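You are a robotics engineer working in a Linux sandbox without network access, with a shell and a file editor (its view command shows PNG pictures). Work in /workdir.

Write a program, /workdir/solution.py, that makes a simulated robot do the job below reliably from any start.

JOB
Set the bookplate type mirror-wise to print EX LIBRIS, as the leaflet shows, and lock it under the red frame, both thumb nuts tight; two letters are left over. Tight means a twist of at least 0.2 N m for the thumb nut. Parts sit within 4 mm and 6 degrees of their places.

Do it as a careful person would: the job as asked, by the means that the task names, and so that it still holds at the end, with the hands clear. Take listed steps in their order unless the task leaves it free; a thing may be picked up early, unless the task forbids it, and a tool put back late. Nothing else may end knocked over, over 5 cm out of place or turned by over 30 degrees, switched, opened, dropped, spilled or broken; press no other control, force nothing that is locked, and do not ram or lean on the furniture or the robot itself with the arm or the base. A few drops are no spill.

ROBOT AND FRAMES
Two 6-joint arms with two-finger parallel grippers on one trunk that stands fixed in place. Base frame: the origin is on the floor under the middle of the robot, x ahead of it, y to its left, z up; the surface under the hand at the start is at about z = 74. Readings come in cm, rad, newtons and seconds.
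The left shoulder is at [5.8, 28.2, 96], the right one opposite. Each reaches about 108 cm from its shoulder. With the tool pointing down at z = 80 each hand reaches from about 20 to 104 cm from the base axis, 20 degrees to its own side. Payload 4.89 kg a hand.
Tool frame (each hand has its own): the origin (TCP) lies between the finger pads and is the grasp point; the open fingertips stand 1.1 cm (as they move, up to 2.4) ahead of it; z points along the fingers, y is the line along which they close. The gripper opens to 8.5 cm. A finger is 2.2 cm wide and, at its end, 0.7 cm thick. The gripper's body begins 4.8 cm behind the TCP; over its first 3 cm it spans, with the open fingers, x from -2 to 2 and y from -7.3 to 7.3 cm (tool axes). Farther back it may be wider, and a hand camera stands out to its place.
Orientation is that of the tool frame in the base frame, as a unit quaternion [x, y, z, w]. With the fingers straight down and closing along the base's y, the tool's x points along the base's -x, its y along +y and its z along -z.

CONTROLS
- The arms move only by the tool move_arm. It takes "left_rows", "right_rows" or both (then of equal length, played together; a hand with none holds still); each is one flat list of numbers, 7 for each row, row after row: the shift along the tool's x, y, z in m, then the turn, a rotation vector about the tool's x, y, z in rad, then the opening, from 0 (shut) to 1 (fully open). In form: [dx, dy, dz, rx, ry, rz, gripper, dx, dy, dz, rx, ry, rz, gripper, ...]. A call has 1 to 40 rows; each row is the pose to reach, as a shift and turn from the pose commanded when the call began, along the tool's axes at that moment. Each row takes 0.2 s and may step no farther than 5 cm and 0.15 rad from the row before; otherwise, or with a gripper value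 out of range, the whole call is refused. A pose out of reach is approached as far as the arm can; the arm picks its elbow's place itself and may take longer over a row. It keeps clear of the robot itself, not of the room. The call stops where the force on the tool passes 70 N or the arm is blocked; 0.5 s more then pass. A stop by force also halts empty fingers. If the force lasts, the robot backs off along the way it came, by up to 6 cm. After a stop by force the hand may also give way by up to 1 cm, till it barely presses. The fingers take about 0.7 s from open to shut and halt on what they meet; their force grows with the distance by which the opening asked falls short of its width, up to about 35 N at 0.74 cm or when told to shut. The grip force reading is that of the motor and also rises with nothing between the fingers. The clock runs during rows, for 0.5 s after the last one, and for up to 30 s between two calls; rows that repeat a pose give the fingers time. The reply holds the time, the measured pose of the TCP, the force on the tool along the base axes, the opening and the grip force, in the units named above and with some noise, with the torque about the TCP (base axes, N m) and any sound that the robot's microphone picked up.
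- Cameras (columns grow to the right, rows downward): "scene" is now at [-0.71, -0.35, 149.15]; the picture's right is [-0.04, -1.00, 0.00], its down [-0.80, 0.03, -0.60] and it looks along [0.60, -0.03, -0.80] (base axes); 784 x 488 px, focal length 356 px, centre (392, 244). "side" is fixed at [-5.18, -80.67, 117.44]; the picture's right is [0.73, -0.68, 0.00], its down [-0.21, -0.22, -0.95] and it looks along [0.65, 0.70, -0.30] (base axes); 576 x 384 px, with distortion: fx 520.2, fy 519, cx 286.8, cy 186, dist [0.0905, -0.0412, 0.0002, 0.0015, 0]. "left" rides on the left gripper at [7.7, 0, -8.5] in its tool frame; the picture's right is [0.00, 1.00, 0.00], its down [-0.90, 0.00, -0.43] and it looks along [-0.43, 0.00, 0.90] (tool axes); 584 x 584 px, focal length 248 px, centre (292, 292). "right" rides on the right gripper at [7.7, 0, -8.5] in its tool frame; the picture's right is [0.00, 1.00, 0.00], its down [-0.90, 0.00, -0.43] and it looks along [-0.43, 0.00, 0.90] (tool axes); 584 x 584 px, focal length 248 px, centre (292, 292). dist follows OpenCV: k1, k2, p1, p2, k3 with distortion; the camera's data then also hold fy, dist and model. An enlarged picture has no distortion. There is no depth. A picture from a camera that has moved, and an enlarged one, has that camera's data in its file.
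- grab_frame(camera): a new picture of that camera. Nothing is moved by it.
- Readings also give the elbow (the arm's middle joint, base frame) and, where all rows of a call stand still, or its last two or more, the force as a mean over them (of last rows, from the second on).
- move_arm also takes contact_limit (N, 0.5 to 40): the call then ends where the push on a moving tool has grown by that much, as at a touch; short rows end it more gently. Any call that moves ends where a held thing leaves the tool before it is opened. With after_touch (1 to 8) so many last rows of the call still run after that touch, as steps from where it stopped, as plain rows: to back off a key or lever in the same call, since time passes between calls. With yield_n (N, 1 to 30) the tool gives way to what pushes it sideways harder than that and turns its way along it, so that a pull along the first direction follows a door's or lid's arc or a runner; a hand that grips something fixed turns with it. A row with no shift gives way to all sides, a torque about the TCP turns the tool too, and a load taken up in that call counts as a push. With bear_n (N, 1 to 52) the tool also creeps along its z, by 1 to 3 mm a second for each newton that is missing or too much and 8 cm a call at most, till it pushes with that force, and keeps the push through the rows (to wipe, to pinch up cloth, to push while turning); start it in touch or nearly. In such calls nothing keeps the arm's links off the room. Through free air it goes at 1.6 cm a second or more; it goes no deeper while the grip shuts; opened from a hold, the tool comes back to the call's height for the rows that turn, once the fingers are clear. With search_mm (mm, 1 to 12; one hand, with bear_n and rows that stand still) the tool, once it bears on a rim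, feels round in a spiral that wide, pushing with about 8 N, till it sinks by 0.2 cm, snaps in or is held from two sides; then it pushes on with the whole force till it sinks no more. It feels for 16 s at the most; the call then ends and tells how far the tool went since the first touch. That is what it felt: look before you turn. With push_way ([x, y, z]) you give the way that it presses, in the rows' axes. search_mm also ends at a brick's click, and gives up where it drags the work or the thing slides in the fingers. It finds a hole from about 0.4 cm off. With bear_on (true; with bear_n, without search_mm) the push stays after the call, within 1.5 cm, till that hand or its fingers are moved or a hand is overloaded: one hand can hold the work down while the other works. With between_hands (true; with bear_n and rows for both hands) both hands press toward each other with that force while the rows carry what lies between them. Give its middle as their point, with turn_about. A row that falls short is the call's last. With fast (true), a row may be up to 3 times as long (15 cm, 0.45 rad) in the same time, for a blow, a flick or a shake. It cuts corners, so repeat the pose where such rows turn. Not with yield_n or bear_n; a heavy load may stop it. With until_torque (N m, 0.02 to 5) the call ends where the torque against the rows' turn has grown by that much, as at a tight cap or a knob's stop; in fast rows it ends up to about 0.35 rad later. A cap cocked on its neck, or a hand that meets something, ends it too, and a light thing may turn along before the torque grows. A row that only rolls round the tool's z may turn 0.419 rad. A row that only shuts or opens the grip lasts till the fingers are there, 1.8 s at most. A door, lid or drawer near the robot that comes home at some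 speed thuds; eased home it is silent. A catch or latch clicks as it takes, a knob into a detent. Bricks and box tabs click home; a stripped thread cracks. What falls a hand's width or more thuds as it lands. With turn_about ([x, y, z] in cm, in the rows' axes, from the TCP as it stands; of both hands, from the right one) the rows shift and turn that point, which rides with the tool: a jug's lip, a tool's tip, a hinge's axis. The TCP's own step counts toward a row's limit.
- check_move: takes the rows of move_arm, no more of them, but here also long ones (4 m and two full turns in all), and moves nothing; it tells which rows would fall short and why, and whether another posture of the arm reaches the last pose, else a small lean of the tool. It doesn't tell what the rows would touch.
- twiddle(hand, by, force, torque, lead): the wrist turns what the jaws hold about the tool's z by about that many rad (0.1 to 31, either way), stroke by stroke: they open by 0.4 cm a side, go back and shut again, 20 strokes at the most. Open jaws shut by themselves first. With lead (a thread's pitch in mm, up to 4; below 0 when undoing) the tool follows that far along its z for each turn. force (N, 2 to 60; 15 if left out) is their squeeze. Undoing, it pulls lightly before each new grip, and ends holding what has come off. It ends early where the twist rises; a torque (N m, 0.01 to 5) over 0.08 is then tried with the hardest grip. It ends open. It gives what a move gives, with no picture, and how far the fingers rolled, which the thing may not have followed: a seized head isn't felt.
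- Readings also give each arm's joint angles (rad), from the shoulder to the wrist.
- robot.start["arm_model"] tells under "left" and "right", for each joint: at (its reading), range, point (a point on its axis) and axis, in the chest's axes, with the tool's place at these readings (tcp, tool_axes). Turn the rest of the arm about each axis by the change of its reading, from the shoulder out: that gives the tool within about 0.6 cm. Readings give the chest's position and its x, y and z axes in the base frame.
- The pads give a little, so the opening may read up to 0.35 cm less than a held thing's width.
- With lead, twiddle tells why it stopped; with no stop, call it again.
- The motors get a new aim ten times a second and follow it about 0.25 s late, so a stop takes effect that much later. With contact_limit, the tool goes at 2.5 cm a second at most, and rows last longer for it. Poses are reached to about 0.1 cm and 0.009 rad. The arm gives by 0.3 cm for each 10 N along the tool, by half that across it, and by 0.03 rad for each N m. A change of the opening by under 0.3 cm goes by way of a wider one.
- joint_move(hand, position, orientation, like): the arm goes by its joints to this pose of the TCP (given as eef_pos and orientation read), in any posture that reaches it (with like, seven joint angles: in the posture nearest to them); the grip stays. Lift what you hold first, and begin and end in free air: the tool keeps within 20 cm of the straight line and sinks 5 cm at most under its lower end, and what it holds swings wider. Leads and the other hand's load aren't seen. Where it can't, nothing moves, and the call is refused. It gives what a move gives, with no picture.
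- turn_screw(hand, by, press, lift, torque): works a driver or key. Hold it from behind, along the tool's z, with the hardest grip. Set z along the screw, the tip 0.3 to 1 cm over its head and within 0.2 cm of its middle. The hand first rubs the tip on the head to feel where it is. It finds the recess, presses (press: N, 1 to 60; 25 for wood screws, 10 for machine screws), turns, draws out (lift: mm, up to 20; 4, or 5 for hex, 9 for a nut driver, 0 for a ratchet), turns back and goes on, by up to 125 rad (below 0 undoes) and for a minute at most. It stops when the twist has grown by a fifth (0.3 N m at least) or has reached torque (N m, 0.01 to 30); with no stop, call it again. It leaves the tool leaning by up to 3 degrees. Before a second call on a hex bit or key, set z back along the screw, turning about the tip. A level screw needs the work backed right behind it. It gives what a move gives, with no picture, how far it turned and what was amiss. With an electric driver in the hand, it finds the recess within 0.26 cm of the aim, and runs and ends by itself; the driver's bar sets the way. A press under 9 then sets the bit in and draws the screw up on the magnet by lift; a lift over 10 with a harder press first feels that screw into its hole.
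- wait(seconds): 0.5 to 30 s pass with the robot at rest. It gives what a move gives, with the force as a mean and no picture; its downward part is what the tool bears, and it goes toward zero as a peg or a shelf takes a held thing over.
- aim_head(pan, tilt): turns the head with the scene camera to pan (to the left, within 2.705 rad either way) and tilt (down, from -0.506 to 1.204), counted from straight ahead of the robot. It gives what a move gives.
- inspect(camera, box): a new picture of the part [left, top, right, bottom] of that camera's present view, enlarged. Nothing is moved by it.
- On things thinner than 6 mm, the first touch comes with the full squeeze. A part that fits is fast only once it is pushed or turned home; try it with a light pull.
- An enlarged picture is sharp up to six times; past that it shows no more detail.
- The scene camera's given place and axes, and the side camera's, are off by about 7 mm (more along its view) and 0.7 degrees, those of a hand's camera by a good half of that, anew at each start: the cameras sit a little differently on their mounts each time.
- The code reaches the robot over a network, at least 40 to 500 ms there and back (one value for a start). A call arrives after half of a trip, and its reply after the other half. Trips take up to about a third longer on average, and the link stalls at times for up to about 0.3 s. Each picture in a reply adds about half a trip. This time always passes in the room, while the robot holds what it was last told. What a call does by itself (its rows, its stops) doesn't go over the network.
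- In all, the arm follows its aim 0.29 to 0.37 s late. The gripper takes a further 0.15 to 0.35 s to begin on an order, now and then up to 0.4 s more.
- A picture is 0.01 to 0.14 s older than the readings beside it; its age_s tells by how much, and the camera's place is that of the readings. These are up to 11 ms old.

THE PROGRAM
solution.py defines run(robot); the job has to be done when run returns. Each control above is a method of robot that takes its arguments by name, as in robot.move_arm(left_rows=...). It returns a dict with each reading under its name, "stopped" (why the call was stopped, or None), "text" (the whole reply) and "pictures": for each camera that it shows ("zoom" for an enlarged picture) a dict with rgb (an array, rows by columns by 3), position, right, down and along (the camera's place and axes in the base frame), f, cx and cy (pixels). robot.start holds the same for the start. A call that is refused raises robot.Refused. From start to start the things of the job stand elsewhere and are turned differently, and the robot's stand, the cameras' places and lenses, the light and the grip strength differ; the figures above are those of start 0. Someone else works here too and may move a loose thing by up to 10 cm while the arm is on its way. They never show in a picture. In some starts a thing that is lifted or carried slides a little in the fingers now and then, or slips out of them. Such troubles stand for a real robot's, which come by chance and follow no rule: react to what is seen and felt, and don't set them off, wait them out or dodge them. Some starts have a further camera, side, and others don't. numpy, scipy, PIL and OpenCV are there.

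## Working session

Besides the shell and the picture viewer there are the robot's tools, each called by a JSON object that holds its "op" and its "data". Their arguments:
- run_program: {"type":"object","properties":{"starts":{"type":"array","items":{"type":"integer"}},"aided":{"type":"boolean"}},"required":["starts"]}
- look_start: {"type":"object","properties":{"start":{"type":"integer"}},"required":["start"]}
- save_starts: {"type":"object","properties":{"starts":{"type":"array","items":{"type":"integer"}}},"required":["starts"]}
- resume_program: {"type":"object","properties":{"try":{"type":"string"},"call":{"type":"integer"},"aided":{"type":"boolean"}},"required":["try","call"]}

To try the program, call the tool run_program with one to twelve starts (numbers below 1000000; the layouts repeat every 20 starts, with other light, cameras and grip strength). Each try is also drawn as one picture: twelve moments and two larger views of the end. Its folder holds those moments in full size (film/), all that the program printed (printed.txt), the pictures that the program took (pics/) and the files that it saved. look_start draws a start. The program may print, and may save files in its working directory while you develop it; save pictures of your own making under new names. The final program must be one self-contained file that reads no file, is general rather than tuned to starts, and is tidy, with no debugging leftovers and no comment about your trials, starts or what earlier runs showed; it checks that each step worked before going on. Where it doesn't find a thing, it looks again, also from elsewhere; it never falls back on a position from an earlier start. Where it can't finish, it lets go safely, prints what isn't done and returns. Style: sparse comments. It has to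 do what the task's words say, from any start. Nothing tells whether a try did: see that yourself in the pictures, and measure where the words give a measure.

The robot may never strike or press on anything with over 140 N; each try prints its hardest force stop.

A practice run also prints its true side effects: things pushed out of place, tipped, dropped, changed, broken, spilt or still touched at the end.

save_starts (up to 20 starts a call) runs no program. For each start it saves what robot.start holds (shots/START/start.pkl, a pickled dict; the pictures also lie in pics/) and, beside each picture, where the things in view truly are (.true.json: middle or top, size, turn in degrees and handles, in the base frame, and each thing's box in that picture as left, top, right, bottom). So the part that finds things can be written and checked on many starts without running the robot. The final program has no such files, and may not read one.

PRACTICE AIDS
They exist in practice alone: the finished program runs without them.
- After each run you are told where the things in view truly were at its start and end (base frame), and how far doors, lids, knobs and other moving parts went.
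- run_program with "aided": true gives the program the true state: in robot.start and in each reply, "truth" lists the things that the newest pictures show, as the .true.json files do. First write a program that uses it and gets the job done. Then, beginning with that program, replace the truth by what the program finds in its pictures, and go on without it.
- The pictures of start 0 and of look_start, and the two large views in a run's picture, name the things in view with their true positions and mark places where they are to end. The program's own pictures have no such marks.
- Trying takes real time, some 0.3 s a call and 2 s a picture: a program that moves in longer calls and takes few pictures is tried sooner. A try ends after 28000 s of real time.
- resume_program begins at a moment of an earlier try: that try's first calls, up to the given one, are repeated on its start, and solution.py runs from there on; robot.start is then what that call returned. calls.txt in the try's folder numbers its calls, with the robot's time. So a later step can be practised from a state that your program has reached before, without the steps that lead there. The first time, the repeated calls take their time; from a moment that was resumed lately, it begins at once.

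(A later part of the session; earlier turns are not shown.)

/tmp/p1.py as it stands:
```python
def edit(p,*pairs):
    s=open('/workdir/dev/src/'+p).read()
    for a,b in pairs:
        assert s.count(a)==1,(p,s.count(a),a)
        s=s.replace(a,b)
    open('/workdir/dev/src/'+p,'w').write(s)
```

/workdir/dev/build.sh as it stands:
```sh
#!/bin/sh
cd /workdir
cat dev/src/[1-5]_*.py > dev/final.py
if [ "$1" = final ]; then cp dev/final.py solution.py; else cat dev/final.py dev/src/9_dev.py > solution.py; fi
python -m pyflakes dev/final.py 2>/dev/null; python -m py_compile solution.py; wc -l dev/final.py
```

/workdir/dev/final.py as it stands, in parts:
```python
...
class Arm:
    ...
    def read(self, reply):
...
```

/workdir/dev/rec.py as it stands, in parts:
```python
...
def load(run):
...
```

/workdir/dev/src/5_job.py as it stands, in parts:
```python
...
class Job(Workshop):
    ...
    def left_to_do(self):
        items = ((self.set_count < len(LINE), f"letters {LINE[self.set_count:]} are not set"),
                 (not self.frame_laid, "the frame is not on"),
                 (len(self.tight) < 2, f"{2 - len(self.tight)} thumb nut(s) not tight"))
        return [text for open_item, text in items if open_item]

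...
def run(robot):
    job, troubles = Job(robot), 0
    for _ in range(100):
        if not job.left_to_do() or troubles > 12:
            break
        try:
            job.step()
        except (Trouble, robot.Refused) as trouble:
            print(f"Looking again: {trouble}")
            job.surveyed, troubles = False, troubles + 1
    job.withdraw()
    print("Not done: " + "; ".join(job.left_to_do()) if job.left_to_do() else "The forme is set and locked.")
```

View /workdir/runs/023_start106/pics/000_scene.png

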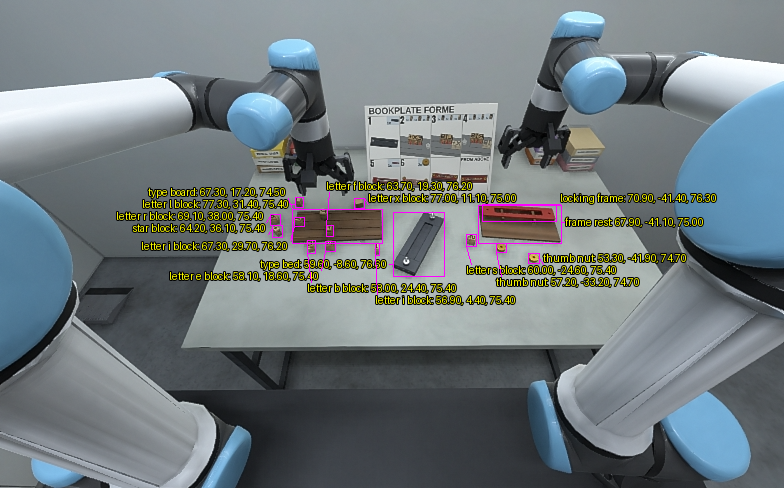

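View /workdir/runs/021_start106/film.png

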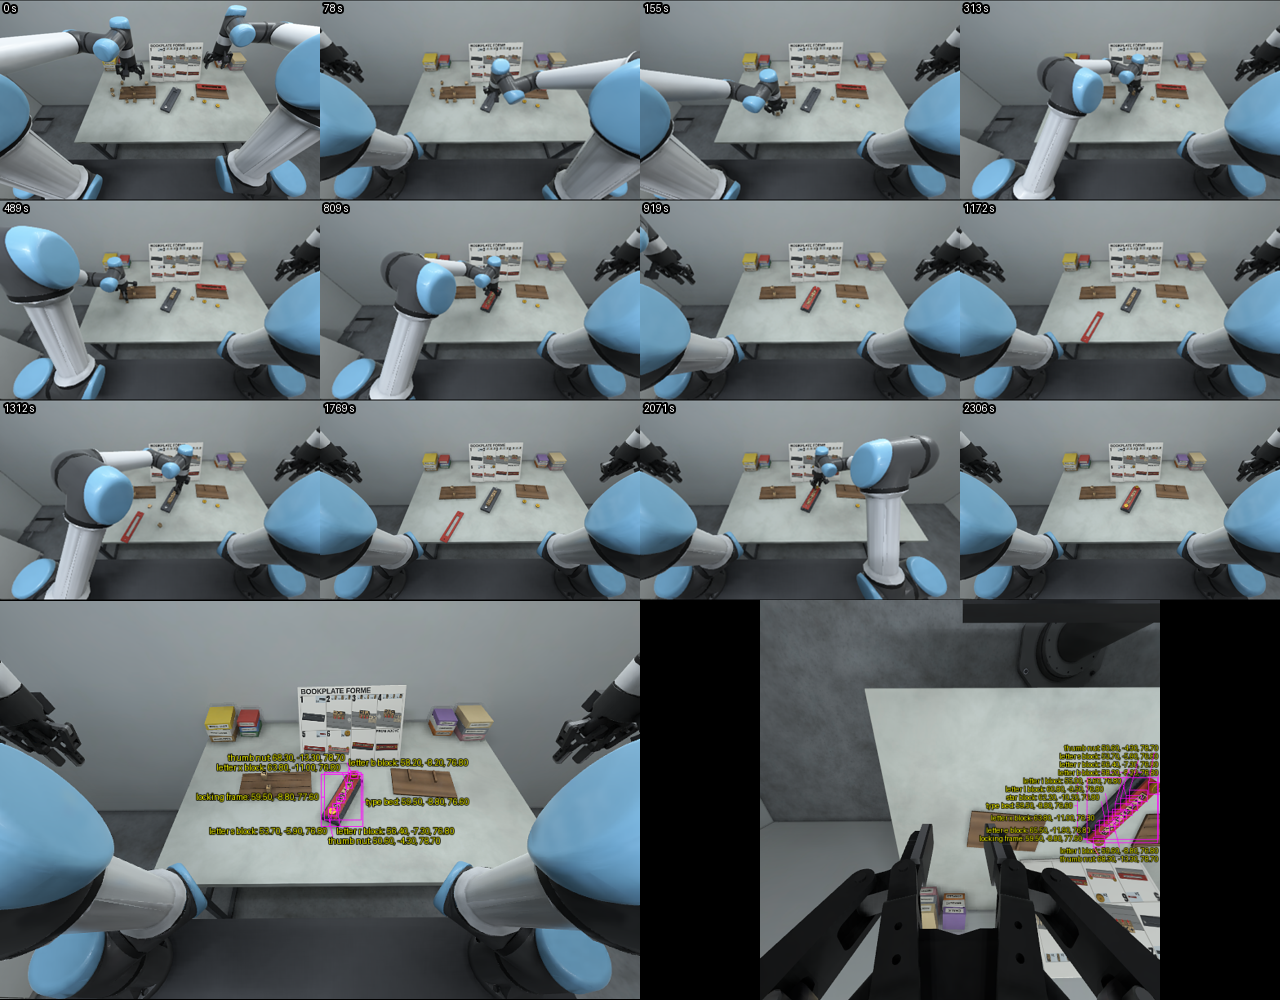

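```bash
cd /workdir; export OMP_NUM_THREADS=1; ls my | head -80 | tr '\n' ' '; python - <<'E'
import pickle, numpy as np, cv2
out=[]
for s in ('021_start106','022_start105','022_start101'):
    st,R=pickle.load(open(f'runs/{s}/rec.pkl','rb'))
    pics=[(i,r) for i,(n,k,r) in enumerate(R) if n=='grab_frame' and k['camera']=='left']
    im=cv2.imdecode(pics[5][1]['pictures']['left']['rgb'],1)[...,::-1]
    out.append(cv2.resize(im[110:450,120:460],None,fx=1.4,fy=1.4,interpolation=cv2.INTER_CUBIC))
cv2.imwrite('my/bed_sym.png',np.clip(np.hstack(out)*1.3,0,255).astype(np.uint8))
E
```

```text
a.png a103.png a105.png a107.png a2.png a3.png b103.png be.png c103.png cal.png fr.png obl.png s.png scenes0.png scenes12.png scenes16.png scenes4.png scenes8.png t.png tops.png z.png z24.png z32.png 
```

View /workdir/my/bed_sym.png

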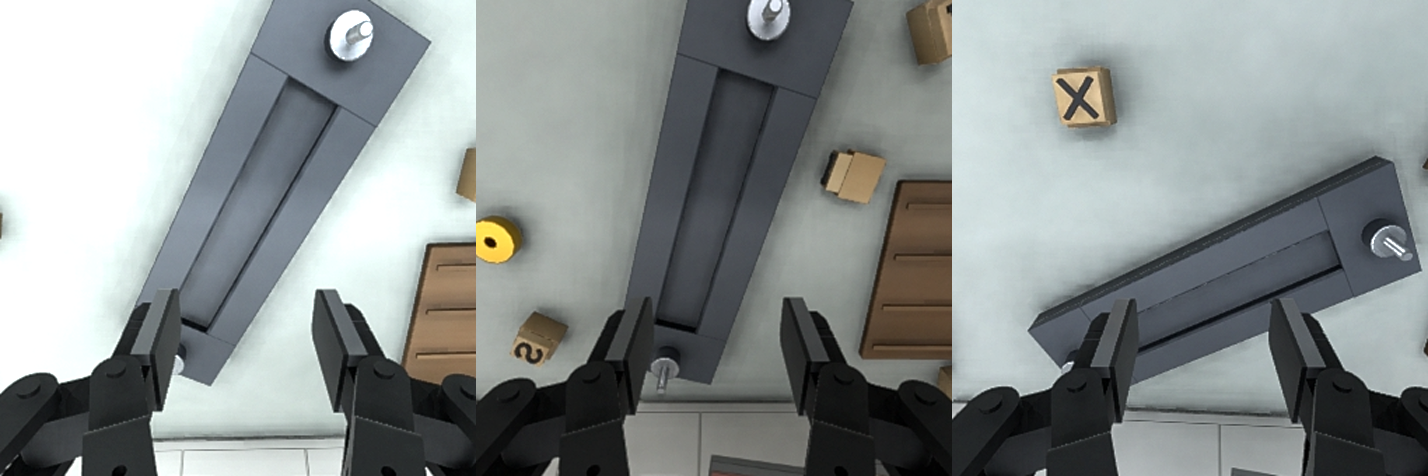

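```bash
cd /workdir; python - <<'E'
exec(open('/tmp/p1.py').read())
edit('5_job.py',('''    for _ in range(100):
        if not job.left_to_do() or troubles > 12:
''','''    for _ in range(140):
        if not job.left_to_do() or troubles > 18:
'''))
E
dev/build.sh; cp -r dev/src /tmp/src_024
```

```text
1637 dev/final.py
```

{"op": "run_program", "data": {"starts": [112,113,114,115,116,117,118,119,120,121,122,123]}}

```text
start 112: the program ran to its end; ended at 1325 s after 510 calls; force stops 0; side effects: none; picture: runs/024_start112/film.png
truly, at the start (base frame, cm): type bed middle [58.3, -1.3, 76.6], turned 94.0 degrees; letter e block middle [70.2, 2.9, 75.4], turned -20.0 degrees; letter x block middle [62.7, 23.6, 75.0], turned 11.0 degrees; star block middle [61.6, 29.3, 75.4], turned 65.0 degrees; letter l block middle [83.5, 19.6, 75.4], turned -73.0 degrees; letter i block middle [56.6, 39.9, 75.4], turned -14.0 degrees; letter b block middle [65.8, 37.6, 75.8], turned -6.0 degrees; letter r block middle [68.3, 43.8, 75.4], turned 52.0 degrees; letter i block middle [84.2, 28.5, 75.4], turned -6.0 degrees; letter s block middle [74.0, 39.4, 75.3], turned -174.0 degrees; locking frame middle [73.5, -36.1, 76.3], turned -94.0 degrees; thumb nut middle [84.6, -39.7, 74.7], turned -34.0 degrees; thumb nut middle [54.3, -20.2, 74.7], turned -133.0 degrees; letter f block middle [68.0, 24.3, 76.2], turned -90.0 degrees; letter p block middle [75.0, 26.6, 76.2], turned -90.0 degrees; type board middle [71.5, 22.0, 74.5], turned -90.0 degrees
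truly, at the end (base frame, cm): type bed middle [58.2, -1.3, 76.6], turned 93.0 degrees; letter e block middle [58.6, -8.0, 76.8], turned -87.0 degrees; letter x block middle [58.5, -6.1, 76.8], turned -87.0 degrees; star block middle [58.4, -4.3, 76.8], turned -87.0 degrees; letter l block middle [58.3, -2.7, 76.8], turned -87.0 degrees; letter i block middle [57.9, 3.7, 76.8], turned -87.0 degrees; letter b block middle [58.2, 0.2, 76.8], turned -87.0 degrees; letter r block middle [58.0, 2.1, 76.8], turned -87.0 degrees; letter i block middle [58.2, -1.3, 76.8], turned -87.0 degrees; letter s block middle [57.8, 5.2, 76.8], turned -87.0 degrees; locking frame middle [58.2, -1.2, 77.6], turned 93.0 degrees; thumb nut middle [57.6, 8.6, 78.7], turned -18.0 degrees; thumb nut middle [58.8, -11.2, 78.7], turned -163.0 degrees
Looking again: a part slipped out of the fingers
Looking again: a part slipped out of the fingers
Looking again: a part is not where it was
The forme is set and locked.
t 1324.6 real 1701

start 113: the program ran to its end; ended at 1113 s after 418 calls; force stops 0; side effects: none; picture: runs/024_start113/film.png
truly, at the start (base frame, cm): type bed middle [60.9, 0.2, 76.6], turned 84.0 degrees; letter e block middle [69.1, 51.8, 75.4], turned 105.0 degrees; letter x block middle [57.6, 15.8, 75.4], turned -83.0 degrees; star block middle [48.7, 43.4, 75.4], turned 180.0 degrees; letter l block middle [62.7, 47.4, 75.4], turned 95.0 degrees; letter i block middle [80.3, 38.5, 75.4], turned 69.0 degrees; letter b block middle [59.1, 32.4, 75.3], turned 93.0 degrees; letter r block middle [79.6, 29.1, 75.4], turned -171.0 degrees; letter i block middle [58.2, 20.9, 75.4], turned -72.0 degrees; letter s block middle [68.9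, 4.5, 75.4], turned 125.0 degrees; locking frame middle [66.5, -29.2, 76.3], turned -75.0 degrees; thumb nut middle [78.6, -24.3, 74.7], turned 52.0 degrees; thumb nut middle [71.4, -11.8, 74.7], turned 30.0 degrees; letter f block middle [65.0, 30.1, 76.2], turned -88.0 degrees; letter p block middle [71.9, 32.6, 76.2], turned -88.0 degrees; frame rest middle [63.6, -30.0, 75.0], turned -75.0 degrees
truly, at the end (base frame, cm): type bed middle [60.8, 0.2, 76.6], turned 84.0 degrees; letter e block middle [60.1, -6.5, 76.8], turned -96.0 degrees; letter x block middle [60.3, -4.6, 76.8], turned -96.0 degrees; star block middle [60.5, -2.8, 76.8], turned 84.0 degrees; letter l block middle [60.7, -1.2, 76.8], turned -96.0 degrees; letter i block middle [61.4, 5.2, 76.8], turned -96.0 degrees; letter b block middle [61.0, 1.7, 76.8], turned -96.0 degrees; letter r block middle [61.2, 3.6, 76.8], turned -96.0 degrees; letter i block middle [60.8, 0.1, 76.8], turned -96.0 degrees; letter s block middle [61.5, 6.7, 76.8], turned 84.0 degrees; locking frame middle [60.8, 0.2, 77.6], turned 84.0 degrees; thumb nut middle [61.9, 10.1, 78.7], turned 51.0 degrees; thumb nut middle [59.8, -9.6, 78.7], turned 17.0 degrees
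The forme is set and locked.
t 1113.3 real 1517

start 114: the program ran to its end; ended at 1130 s after 446 calls; force stops 0; side effects: none; picture: runs/024_start114/film.png
truly, at the start (base frame, cm): type bed middle [57.5, -3.0, 76.6], turned -90.0 degrees; letter e block middle [43.7, -0.6, 75.4], turned -179.0 degrees; letter x block middle [49.5, 4.3, 75.4], turned 147.0 degrees; star block middle [70.6, 26.1, 74.7], turned -23.0 degrees; letter l block middle [73.9, 25.5, 75.4], turned 112.0 degrees; letter i block middle [64.5, 8.5, 75.4], turned -103.0 degrees; letter b block middle [47.3, 21.7, 75.4], turned -45.0 degrees; letter r block middle [76.7, 38.2, 75.4], turned -132.0 degrees; letter i block middle [71.0, 38.5, 75.4], turned 29.0 degrees; letter s block middle [66.0, -3.1, 75.4], turned -30.0 degrees; locking frame middle [61.9, -30.4, 76.3], turned -91.0 degrees; thumb nut middle [65.4, -11.6, 74.7], turned -14.0 degrees; thumb nut middle [55.6, -41.6, 75.5], turned -20.0 degrees; letter f block middle [57.2, 30.1, 76.2], turned -88.0 degrees; letter p block middle [64.1, 32.6, 76.2], turned -88.0 degrees; type board middle [60.8, 27.9, 74.5], turned -88.0 degrees
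truly, at the end (base frame, cm): type bed middle [57.4, -3.0, 76.6], turned -90.0 degrees; letter e block middle [57.3, -9.7, 76.8], turned -90.0 degrees; letter x block middle [57.3, -7.8, 76.8], turned 90.0 degrees; star block middle [57.3, -6.0, 76.8], turned -90.0 degrees; letter l block middle [57.3, -4.5, 76.8], turned -90.0 degrees; letter i block middle [57.3, -3.1, 76.8], turned -90.0 degrees; letter b block middle [57.3, -1.5, 76.8], turned -90.0 degrees; letter r block middle [57.3, 0.4, 76.8], turned -90.0 degrees; letter i block middle [57.4, 2.0, 76.8], turned -90.0 degrees; letter s block middle [57.4, 3.5, 76.8], turned -90.0 degrees; locking frame middle [57.3, -3.0, 77.6], turned 90.0 degrees; thumb nut middle [57.3, -12.9, 78.7], turned -22.0 degrees; thumb nut middle [57.4, 6.9, 78.7], turned 4.0 degrees
The forme is set and locked.
t 1130.3 real 1549

start 115: the program ran to its end; ended at 1078 s after 409 calls; force stops 0; side effects: none; picture: runs/024_start115/film.png
truly, at the start (base frame, cm): type bed middle [53.9, -11.5, 76.6], turned -3.0 degrees; letter e block middle [49.1, 15.1, 75.4], turned 101.0 degrees; letter x block middle [63.5, 50.1, 75.4], turned -150.0 degrees; star block middle [68.4, 5.6, 75.4], turned -96.0 degrees; letter l block middle [48.5, 37.6, 75.4], turned -8.0 degrees; letter i block middle [71.0, 21.2, 75.4], turned -124.0 degrees; letter b block middle [52.5, 19.7, 75.4], turned -94.0 degrees; letter r block middle [48.7, 7.8, 75.4], turned -24.0 degrees; letter i block middle [46.7, 44.9, 75.4], turned 146.0 degrees; letter s block middle [72.3, 26.8, 75.4], turned -29.0 degrees; locking frame middle [62.7, -33.8, 76.3], turned -87.0 degrees; thumb nut middle [51.4, -2.5, 74.7], turned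 -82.0 degrees; thumb nut middle [41.3, -32.1, 74.7], turned -120.0 degrees; letter f block middle [58.0, 29.3, 76.2], turned -90.0 degrees; letter p block middle [65.0, 31.6, 76.2], turned -90.0 degrees; type board middle [61.5, 27.0, 74.5], turned -90.0 degrees
truly, at the end (base frame, cm): type bed middle [53.9, -11.5, 76.6], turned -3.0 degrees; letter e block middle [60.6, -11.8, 76.8], turned -3.0 degrees; letter x block middle [58.7, -11.7, 76.8], turned 177.0 degrees; star block middle [56.9, -11.7, 76.8], turned -3.0 degrees; letter l block middle [55.3, -11.6, 76.8], turned -3.0 degrees; letter i block middle [53.9, -11.5, 76.8], turned 177.0 degrees; letter b block middle [52.4, -11.5, 76.8], turned -3.0 degrees; letter r block middle [50.4, -11.4, 76.8], turned -3.0 degrees; letter i block middle [48.8, -11.3, 76.8], turned 177.0 degrees; letter s block middle [47.3, -11.2, 76.8], turned -3.0 degrees; locking frame middle [53.8, -11.5, 77.6], turned -3.0 degrees; thumb nut middle [63.8, -12.0, 78.7], turned -114.0 degrees; thumb nut middle [44.0, -11.0, 78.7], turned -116.0 degrees
The forme is set and locked.
t 1077.8 real 1523

start 116: the program ran to its end; ended at 1087 s after 419 calls; force stops 0; side effects: none; picture: runs/024_start116/film.png
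truly, at the start (base frame, cm): type bed middle [49.2, -5.4, 76.6], turned 136.0 degrees; letter e block middle [77.9, 16.7, 75.4], turned -176.0 degrees; letter x block middle [68.1, -15.3, 75.4], turned -56.0 degrees; star block middle [65.7, 43.5, 75.4], turned 95.0 degrees; letter l block middle [63.6, 47.6, 75.4], turned -72.0 degrees; letter i block middle [73.9, 2.3, 75.4], turned -65.0 degrees; letter b block middle [78.0, 38.9, 75.4], turned 170.0 degrees; letter r block middle [43.0, 30.6, 75.4], turned 49.0 degrees; letter i block middle [57.0, 11.5, 75.4], turned -179.0 degrees; letter s block middle [79.1, 31.0, 75.4], turned -136.0 degrees; locking frame middle [71.3, -32.4, 76.3], turned -88.0 degrees; thumb nut middle [48.7, -31.4, 74.7], turned 116.0 degrees; thumb nut middle [51.7, -44.9, 74.7], turned 168.0 degrees; letter f block middle [63.0, 24.3, 76.2], turned -90.0 degrees; letter p block middle [70.0, 26.6, 76.2], turned -90.0 degrees; type board middle [66.5, 22.0, 74.5], turned -90.0 degrees
truly, at the end (base frame, cm): type bed middle [49.1, -5.5, 76.6], turned 136.0 degrees; letter e block middle [54.0, -10.1, 76.8], turned -44.0 degrees; letter x block middle [52.6, -8.8, 76.8], turned -44.0 degrees; star block middle [51.3, -7.5, 76.8], turned -44.0 degrees; letter l block middle [50.2, -6.5, 76.8], turned -44.0 degrees; letter i block middle [49.1, -5.5, 76.8], turned -44.0 degrees; letter b block middle [48.0, -4.5, 76.8], turned -44.0 degrees; letter r block middle [46.6, -3.1, 76.8], turned -44.0 degrees; letter i block middle [45.5, -2.0, 76.8], turned 136.0 degrees; letter s block middle [44.4, -1.0, 76.8], turned 136.0 degrees; locking frame middle [49.2, -5.5, 77.6], turned -43.0 degrees; thumb nut middle [56.3, -12.3,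 78.7], turned 101.0 degrees; thumb nut middle [41.9, 1.4, 78.7], turned -158.0 degrees
The forme is set and locked.
t 1087.4 real 1452

start 117: the program ran to its end; ended at 1099 s after 398 calls; force stops 0; side effects: none; picture: runs/024_start117/film.png
truly, at the start (base frame, cm): type bed middle [51.2, -0.7, 76.6], turned -9.0 degrees; letter e block middle [38.6, 13.4, 75.4], turned -129.0 degrees; letter x block middle [68.8, 29.4, 75.8], turned -91.0 degrees; star block middle [44.5, 35.2, 75.4], turned 145.0 degrees; letter l block middle [49.9, 41.5, 75.4], turned 110.0 degrees; letter i block middle [79.5, 21.0, 75.4], turned 107.0 degrees; letter b block middle [56.3, 15.9, 76.5], turned 128.0 degrees; letter r block middle [69.0, 35.3, 75.4], turned 42.0 degrees; letter i block middle [67.8, 6.5, 75.4], turned 127.0 degrees; letter s block middle [49.4, -14.0, 75.4], turned 3.0 degrees; locking frame middle [60.9, -32.3, 76.3], turned -54.0 degrees; thumb nut middle [68.1, -6.5, 74.7], turned -43.0 degrees; thumb nut middle [67.1, -11.7, 74.7], turned 92.0 degrees; letter p block middle [64.2, 27.3, 76.2], turned -90.0 degrees; letter f block middle [57.3, 25.0, 76.2], turned -90.0 degrees; type board middle [60.8, 22.7, 74.5], turned -90.0 degrees
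truly, at the end (base frame, cm): type bed middle [51.1, -0.7, 76.6], turned -8.0 degrees; letter e block middle [57.8, -1.7, 76.8], turned -8.0 degrees; letter x block middle [55.9, -1.5, 76.8], turned 172.0 degrees; star block middle [54.1, -1.2, 76.8], turned 172.0 degrees; letter l block middle [52.6, -1.0, 76.8], turned -8.0 degrees; letter i block middle [46.2, 0.0, 76.8], turned 172.0 degrees; letter b block middle [49.7, -0.6, 76.8], turned -8.0 degrees; letter r block middle [47.7, -0.2, 76.8], turned -8.0 degrees; letter i block middle [51.2, -0.8, 76.8], turned 172.0 degrees; letter s block middle [44.7, 0.2, 76.8], turned -8.0 degrees; locking frame middle [51.1, -0.8, 77.6], turned -8.0 degrees; thumb nut middle [60.9, -2.2, 78.7], turned -76.0 degrees; thumb nut middle [41.3, 0.7, 78.7], turned 88.0 degrees
The forme is set and locked.
t 1098.9 real 1528

start 118: the program ran to its end; ended at 1262 s after 505 calls; force stops 0; side effects: none; picture: runs/024_start118/film.png
truly, at the start (base frame, cm): type bed middle [54.5, 3.5, 76.6], turned 21.0 degrees; letter e block middle [48.2, 31.3, 75.4], turned 22.0 degrees; letter x block middle [73.9, 53.3, 75.4], turned -62.0 degrees; star block middle [69.5, 54.7, 75.4], turned 15.0 degrees; letter l block middle [55.1, 34.6, 75.4], turned 46.0 degrees; letter i block middle [58.4, 15.7, 74.6], turned -150.0 degrees; letter b block middle [45.5, 15.2, 75.4], turned 5.0 degrees; letter r block middle [56.5, 45.4, 75.4], turned -176.0 degrees; letter i block middle [79.6, 32.5, 75.4], turned -128.0 degrees; letter s block middle [75.9, 19.3, 75.3], turned 99.0 degrees; locking frame middle [68.0, -23.7, 76.3], turned -88.0 degrees; thumb nut middle [59.0, -32.1, 75.5], turned 152.0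 degrees; thumb nut middle [77.9, -27.2, 74.7], turned 174.0 degrees; letter f block middle [63.0, 34.3, 76.2], turned -90.0 degrees; letter p block middle [70.0, 36.6, 76.2], turned -90.0 degrees; type board middle [66.5, 32.0, 74.5], turned -90.0 degrees
truly, at the end (base frame, cm): type bed middle [54.4, 3.5, 76.6], turned 21.0 degrees; letter e block middle [48.2, 1.1, 76.8], turned -159.0 degrees; letter x block middle [49.9, 1.8, 76.8], turned 21.0 degrees; star block middle [51.6, 2.5, 76.8], turned 21.0 degrees; letter l block middle [53.1, 3.0, 76.8], turned -159.0 degrees; letter i block middle [59.1, 5.3, 76.8], turned -159.0 degrees; letter b block middle [55.8, 4.1, 76.8], turned -159.0 degrees; letter r block middle [57.6, 4.8, 76.8], turned -159.0 degrees; letter i block middle [54.4, 3.5, 76.8], turned -159.0 degrees; letter s block middle [60.6, 5.9, 76.8], turned -159.0 degrees; locking frame middle [54.4, 3.5, 77.6], turned -159.0 degrees; thumb nut middle [45.2, 0.0, 78.7], turned 148.0 degrees; thumb nut middle [63.7, 7.0, 78.7], turned 147.0 degrees
Looking again: a part is not where it was
The forme is set and locked.
t 1261.7 real 1665

start 119: the program ran to its end; ended at 1272 s after 442 calls; force stops 0; side effects: none; picture: runs/024_start119/film.png
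truly, at the start (base frame, cm): type bed middle [65.9, 2.8, 76.6], turned 33.0 degrees; letter e block middle [67.4, 42.0, 75.4], turned 45.0 degrees; letter x block middle [56.8, 33.1, 75.4], turned 52.0 degrees; star block middle [85.0, 19.9, 75.4], turned 102.0 degrees; letter l block middle [89.3, 38.0, 75.4], turned 156.0 degrees; letter i block middle [90.1, 32.9, 75.4], turned 43.0 degrees; letter b block middle [61.7, 21.3, 75.4], turned -14.0 degrees; letter r block middle [56.6, 23.2, 75.4], turned 94.0 degrees; letter i block middle [64.5, 15.8, 75.4], turned -100.0 degrees; letter s block middle [82.3, 7.9, 75.4], turned 108.0 degrees; locking frame middle [78.6, -30.0, 76.3], turned -83.0 degrees; thumb nut middle [52.8, -21.3, 74.7], turned -26.0 degrees; thumb nut middle [79.1, -11.8, 74.7], turned -115.0 degrees; letter f block middle [73.0, 34.3, 76.2], turned -90.0 degrees; type board middle [76.5, 32.0, 74.5], turned -90.0 degrees; frame rest middle [75.6, -30.3, 75.0], turned -83.0 degrees
truly, at the end (base frame, cm): type bed middle [65.9, 2.8, 76.6], turned 34.0 degrees; letter e block middle [60.3, -0.9, 76.8], turned -147.0 degrees; letter x block middle [61.9, 0.1, 76.8], turned 33.0 degrees; star block middle [63.4, 1.2, 76.8], turned -147.0 degrees; letter l block middle [64.7, 2.0, 76.8], turned -147.0 degrees; letter i block middle [70.1, 5.6, 76.8], turned 33.0 degrees; letter b block middle [67.2, 3.6, 76.8], turned -147.0 degrees; letter r block middle [68.8, 4.7, 76.8], turned -147.0 degrees; letter i block middle [65.8, 2.8, 76.8], turned -147.0 degrees; letter s block middle [71.4, 6.4, 76.8], turned -147.0 degrees; locking frame middle [65.9, 2.8, 77.6], turned 33.0 degrees; thumb nut middle [74.1, 8.3, 78.7], turned -35.0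 degrees; thumb nut middle [57.6, -2.7, 78.7], turned -127.0 degrees
Looking again: a part slipped out of the fingers
The forme is set and locked.
t 1272.0 real 1590

start 120: the program ran to its end; ended at 1123 s after 468 calls; force stops 0; side effects: none; picture: runs/024_start120/film.png
truly, at the start (base frame, cm): type bed middle [51.5, -9.8, 76.6], turned -178.0 degrees; letter e block middle [72.5, 18.7, 75.4], turned 99.0 degrees; letter x block middle [46.9, 27.7, 75.4], turned -7.0 degrees; star block middle [52.0, 15.4, 75.4], turned 14.0 degrees; letter l block middle [52.1, 4.4, 75.4], turned 6.0 degrees; letter i block middle [68.1, -9.3, 75.4], turned -115.0 degrees; letter b block middle [72.0, 22.9, 75.4], turned 59.0 degrees; letter r block middle [67.0, 0.2, 75.4], turned 5.0 degrees; letter i block middle [52.4, 23.7, 74.6], turned 146.0 degrees; letter s block middle [61.5, 6.9, 76.2], turned -131.0 degrees; locking frame middle [65.3, -41.4, 76.3], turned -87.0 degrees; thumb nut middle [51.6, -33.7, 74.7], turned -151.0 degrees; thumb nut middle [58.8, -31.2, 75.5], turned 45.0 degrees; letter f block middle [58.0, 19.3, 76.2], turned -90.0 degrees; letter p block middle [65.0, 21.6, 76.2], turned -90.0 degrees; type board middle [61.5, 17.0, 74.5], turned -90.0 degrees
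truly, at the end (base frame, cm): type bed middle [51.5, -9.9, 76.6], turned -178.0 degrees; letter e block middle [58.1, -9.6, 76.8], turned 2.0 degrees; letter x block middle [56.2, -9.7, 76.8], turned 2.0 degrees; star block middle [54.4, -9.7, 76.8], turned 2.0 degrees; letter l block middle [52.9, -9.8, 76.8], turned 2.0 degrees; letter i block middle [51.5, -9.8, 76.8], turned 2.0 degrees; letter b block middle [49.9, -9.9, 76.8], turned 2.0 degrees; letter r block middle [48.0, -10.0, 76.8], turned 2.0 degrees; letter i block middle [46.4, -10.0, 76.8], turned -178.0 degrees; letter s block middle [44.9, -10.0, 76.8], turned -178.0 degrees; locking frame middle [51.4, -9.9, 77.6], turned 2.0 degrees; thumb nut middle [41.6, -10.2, 78.7], turned -124.0 degrees; thumb nut middle [61.3, -9.6, 78.7], turned 71.0 degrees
Looking again: a part is not where it was
Looking again: a part slipped out of the fingers
The forme is set and locked.
t 1123.0 real 1625

start 121: the program ran to its end; ended at 1259 s after 452 calls; force stops 0; side effects: none; picture: runs/024_start121/film.png
truly, at the start (base frame, cm): type bed middle [72.4, -2.3, 76.6], turned -63.0 degrees; letter e block middle [80.9, 31.3, 75.4], turned -61.0 degrees; letter x block middle [61.1, -8.9, 75.4], turned 93.0 degrees; star block middle [79.9, 18.3, 75.4], turned -164.0 degrees; letter l block middle [63.8, 10.9, 74.8], turned -8.0 degrees; letter i block middle [86.4, 41.7, 75.4], turned -179.0 degrees; letter b block middle [52.2, 46.9, 75.4], turned 36.0 degrees; letter r block middle [77.7, 43.4, 75.0], turned 89.0 degrees; letter i block middle [50.4, 33.6, 75.4], turned -172.0 degrees; letter s block middle [84.1, 22.7, 75.4], turned 179.0 degrees; locking frame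 middle [76.2, -33.9, 76.3], turned -89.0 degrees; thumb nut middle [61.2, -26.0, 74.7], turned 126.0 degrees; thumb nut middle [51.2, -26.0, 74.7], turned -96.0 degrees; letter f block middle [68.0, 29.3, 76.2], turned -90.0 degrees; letter p block middle [75.0, 31.6, 76.2], turned -90.0 degrees; type board middle [71.5, 27.0, 74.5], turned -90.0 degrees
truly, at the end (base frame, cm): type bed middle [72.3, -2.3, 76.6], turned -63.0 degrees; letter e block middle [75.4, -8.3, 76.8], turned -63.0 degrees; letter x block middle [74.5, -6.6, 76.8], turned 117.0 degrees; star block middle [73.7, -5.0, 76.8], turned 117.0 degrees; letter l block middle [73.0, -3.6, 76.8], turned -63.0 degrees; letter i block middle [70.0, 2.1, 76.8], turned 117.0 degrees; letter b block middle [71.6, -1.0, 76.8], turned -63.0 degrees; letter r block middle [70.8, 0.7, 76.8], turned -63.0 degrees; letter i block middle [72.4, -2.4, 76.8], turned 117.0 degrees; letter s block middle [69.4, 3.5, 76.8], turned 117.0 degrees; locking frame middle [72.3, -2.4, 77.6], turned -63.0 degrees; thumb nut middle [76.9, -11.1, 78.7], turned 110.0 degrees; thumb nut middle [67.8, 6.5, 78.7], turned -115.0 degrees
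The forme is set and locked.
t 1258.3 real 1675

start 122: the program ran to its end; ended at 1082 s after 402 calls; force stops 0; side effects: none; picture: runs/024_start122/film.png
truly, at the start (base frame, cm): type bed middle [53.4, -14.4, 76.6], turned -116.0 degrees; letter e block middle [66.7, -3.1, 75.4], turned -118.0 degrees; letter x block middle [69.9, -9.0, 75.4], turned -60.0 degrees; star block middle [73.6, 37.7, 75.4], turned 110.0 degrees; letter l block middle [70.8, -13.6, 75.4], turned -4.0 degrees; letter i block middle [52.0, 14.4, 75.4], turned -64.0 degrees; letter b block middle [55.0, 33.4, 75.4], turned -93.0 degrees; letter r block middle [54.6, 20.0, 75.4], turned -24.0 degrees; letter i block middle [52.7, 0.8, 75.4], turned -6.0 degrees; letter s block middle [57.2, 6.6, 75.4], turned 119.0 degrees; locking frame middle [69.5, -41.0, 76.3], turned -90.0 degrees; thumb nut middle [46.0, -44.2, 74.7], turned 89.0 degrees; thumb nut middle [84.5, -35.2, 74.7], turned 109.0 degrees; letter p block middle [71.1, 20.5, 76.2], turned -88.0 degrees; letter f block middle [64.2, 18.0, 76.2], turned -88.0 degrees; type board middle [67.8, 15.8, 74.5], turned -88.0 degrees
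truly, at the end (base frame, cm): type bed middle [53.3, -14.4, 76.6], turned -116.0 degrees; letter e block middle [50.4, -20.4, 76.8], turned -116.0 degrees; letter x block middle [51.2, -18.7, 76.8], turned -116.0 degrees; star block middle [52.0, -17.1, 76.8], turned 64.0 degrees; letter l block middle [52.7, -15.7, 76.8], turned -116.0 degrees; letter i block middle [55.5, -9.8, 76.8], turned -116.0 degrees; letter b block middle [53.9, -13.0, 76.8], turned -116.0 degrees; letter r block middle [54.8, -11.3, 76.8], turned -116.0 degrees; letter i block middle [53.3, -14.4, 76.8], turned -116.0 degrees; letter s block middle [56.1, -8.5, 76.8], turned 64.0 degrees; locking frame middle [53.3, -14.4, 77.6], turned 64.0 degrees; thumb nut middle [49.0, -23.3, 78.7], turned 89.0 degrees; thumb nut middle [57.6, -5.5, 78.7], turned 118.0 degrees
The forme is set and locked.
t 1082.3 real 1465

start 123: the program ran to its end; ended at 1712 s after 770 calls; force stops 0; side effects: none; picture: runs/024_start123/film.png
truly, at the start (base frame, cm): type bed middle [53.9, -5.1, 76.6], turned -90.0 degrees; letter e block middle [53.0, 16.9, 75.4], turned -18.0 degrees; letter x block middle [80.1, 31.8, 75.4], turned -19.0 degrees; star block middle [48.2, 11.8, 75.4], turned 5.0 degrees; letter l block middle [53.1, 39.3, 74.8], turned -180.0 degrees; letter i block middle [63.1, 8.5, 75.4], turned 54.0 degrees; letter b block middle [70.3, 8.1, 75.4], turned 64.0 degrees; letter r block middle [60.2, 10.7, 75.0], turned 36.0 degrees; letter i block middle [73.0, 30.4, 75.4], turned -128.0 degrees; letter s block middle [54.0, 10.2, 75.4], turned 103.0 degrees; locking frame middle [66.6, -31.9, 76.3], turned -87.0 degrees; thumb nut middle [51.2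, -43.8, 74.7], turned 95.0 degrees; thumb nut middle [62.8, -5.1, 74.7], turned 2.0 degrees; letter f block middle [58.0, 29.3, 76.2], turned -90.0 degrees; letter p block middle [65.0, 31.6, 76.2], turned -90.0 degrees; type board middle [61.5, 27.0, 74.5], turned -90.0 degrees
truly, at the end (base frame, cm): type bed middle [53.8, -5.1, 76.6], turned -90.0 degrees; letter e block middle [53.9, -11.8, 76.8], turned -90.0 degrees; letter x block middle [53.9, -9.9, 76.8], turned -90.0 degrees; star block middle [53.8, -8.1, 76.8], turned -90.0 degrees; letter l block middle [53.8, -6.6, 76.8], turned -90.0 degrees; letter i block middle [53.8, -0.1, 76.8], turned -90.0 degrees; letter b block middle [53.8, -3.6, 76.8], turned -90.0 degrees; letter r block middle [53.8, -1.7, 76.8], turned -90.0 degrees; letter i block middle [53.8, -5.2, 76.8], turned 90.0 degrees; letter s block middle [53.8, 1.4, 76.8], turned 90.0 degrees; locking frame middle [53.9, -5.1, 77.6], turned 90.0 degrees; thumb nut middle [53.9, -15.0, 78.7], turned 114.0 degrees; thumb nut middle [53.7, 4.8, 78.7], turned -59.0 degrees
Looking again: a part slipped out of the fingers
Looking again: a part slipped out of the fingers
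Looking again: a part slipped out of the fingers
Looking again: a part slipped out of the fingers
The forme is set and locked.
t 1712.2 real 2207
```

```bash
cd /workdir; ls runs/024_start123 runs/024_start123/film | head -40; grep -h "twiddle\|nuts" runs/024_start1*/dev.txt | cut -c1-200 | head -40; grep -c . runs/024_start1*/dev.txt; grep -h "STOP\|REFUSED\|Traceback" runs/024_start1*/dev.txt | cut -c1-200
```

```text
runs/024_start123:
calls.txt
dev.txt
film
film.png
pics
printed.txt
rec.pkl
solution.py

runs/024_start123/film:
00_0s.png
01_37s.png
02_133s.png
03_189s.png
04_294s.png
05_400s.png
06_627s.png
07_861s.png
08_1011s.png
09_1147s.png
10_1486s.png
11_1712s.png
 973    twiddle None 18.151 [[58.85, -11.16, 80.59]] 2.683 
1043    twiddle None 15.708 [[58.77, -11.17, 80.68]] 2.679 
1086    twiddle the twist at the wrist rose to the torque asked for 4.59 [[58.86, -11.2, 80.79]] 0.443 
1088  nuts {9.9: np.float64(3.918784974876985)}
1203    twiddle None 18.326 [[57.65, 8.56, 80.72]] 2.608 
1272    twiddle None 15.708 [[57.68, 8.63, 80.66]] 2.602 
1315    twiddle the twist at the wrist rose to the torque asked for 4.136 [[57.64, 8.58, 80.85]] -0.258 
1317  nuts {9.9: np.float64(3.918784974876985), -9.9: np.float64(3.666167780816366)}
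 768    twiddle None 18.5 [[59.78, -9.65, 80.65]] 2.704 
 835    twiddle None 15.708 [[59.85, -9.67, 80.66]] 2.702 
 877    twiddle the twist at the wrist rose to the torque asked for 4.154 [[59.81, -9.59, 80.86]] -0.377 
 880  nuts {9.9: np.float64(3.8040613976708926)}
 991    twiddle None 18.151 [[61.94, 10.11, 80.79]] 2.595 
1061    twiddle None 15.708 [[61.91, 10.06, 80.83]] 2.59 
1103    twiddle the twist at the wrist rose to the torque asked for 4.608 [[61.91, 10.08, 80.87]] 0.082 
1106  nuts {9.9: np.float64(3.8040613976708926), -9.9: np.float64(3.8458204101906546)}
 796    twiddle None 18.5 [[57.36, -12.91, 80.65]] 2.555 
 863    twiddle None 15.708 [[57.38, -12.91, 80.65]] 2.548 
 901    twiddle the twist at the wrist rose to the torque asked for 3.735 [[57.34, -12.93, 80.87]] 0.267 
 904  nuts {9.9: np.float64(3.8691623590815425)}
1013    twiddle None 18.326 [[57.41, 6.94, 80.73]] 2.681 
1080    twiddle None 15.708 [[57.39, 6.87, 80.82]] 2.684 
1121    twiddle the twist at the wrist rose to the torque asked for 4.259 [[57.42, 6.86, 80.86]] 0.087 
1123  nuts {9.9: np.float64(3.8691623590815425), -9.9: np.float64(3.821789724254444)}
 736    twiddle None 18.5 [[63.81, -12.0, 80.74]] 2.585 
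 803    twiddle None 15.708 [[63.83, -11.98, 80.69]] 2.58 
 846    twiddle the twist at the wrist rose to the torque asked for 3.997 [[63.8, -11.97, 80.81]] -0.489 
 848  nuts {9.9: np.float64(3.9263077985016963)}
 958    twiddle None 18.326 [[44.0, -11.0, 80.73]] 2.559 
1028    twiddle None 15.708 [[43.97, -11.03, 80.79]] 2.562 
1070    twiddle the twist at the wrist rose to the torque asked for 4.136 [[44.04, -10.99, 80.92]] -0.351 
1072  nuts {9.9: np.float64(3.9263077985016963), -9.9: np.float64(3.821655214704819)}
 746    twiddle None 18.326 [[56.26, -12.37, 80.68]] 2.625 
 811    twiddle None 15.708 [[56.26, -12.34, 80.74]] 2.616 
 850    twiddle the twist at the wrist rose to the torque asked for 4.119 [[56.29, -12.3, 80.85]] -0.246 
 852  nuts {9.9: np.float64(3.7854933326598967)}
 966    twiddle None 18.5 [[41.93, 1.37, 80.52]] 2.613 
1037    twiddle None 15.708 [[41.92, 1.33, 80.72]] 2.621 
1078    twiddle the twist at the wrist rose to the torque asked for 4.136 [[41.98, 1.43, 80.9]] -0.103 
1081  nuts {9.9: np.float64(3.7854933326598967), -9.9: np.float64(3.7828902368377015)}
runs/024_start112/dev.txt:247
runs/024_start113/dev.txt:205
runs/024_start114/dev.txt:218
runs/024_start115/dev.txt:195
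runs/024_start116/dev.txt:200
runs/024_start117/dev.txt:197
runs/024_start118/dev.txt:248
runs/024_start119/dev.txt:214
runs/024_start120/dev.txt:225
runs/024_start121/dev.txt:215
runs/024_start122/dev.txt:194
runs/024_start123/dev.txt:371
 477   STOP move_arm stopped in row 21 (left hand): the held thing left the tool; the commanded pose is now the measured one
 624     STOP move_arm stopped in row 9 (left hand): the held thing left the tool; the commanded pose is now the measured one
 490   STOP move_arm stopped in row 18 (left hand): the held thing left the tool; the commanded pose is now the measured one
 675   STOP move_arm stopped in row 9 (right hand): the held thing left the tool; the commanded pose is now the measured one
 350     STOP move_arm stopped in row 14 (left hand): the held thing left the tool; the commanded pose is now the measured one
1006   STOP move_arm stopped in row 8 (right hand): the held thing left the tool; the commanded pose is now the measured one
1096   STOP move_arm stopped in row 9 (right hand): the held thing left the tool; the commanded pose is now the measured one
1142   STOP move_arm stopped in row 15 (right hand): the held thing left the tool; the commanded pose is now the measured one
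```

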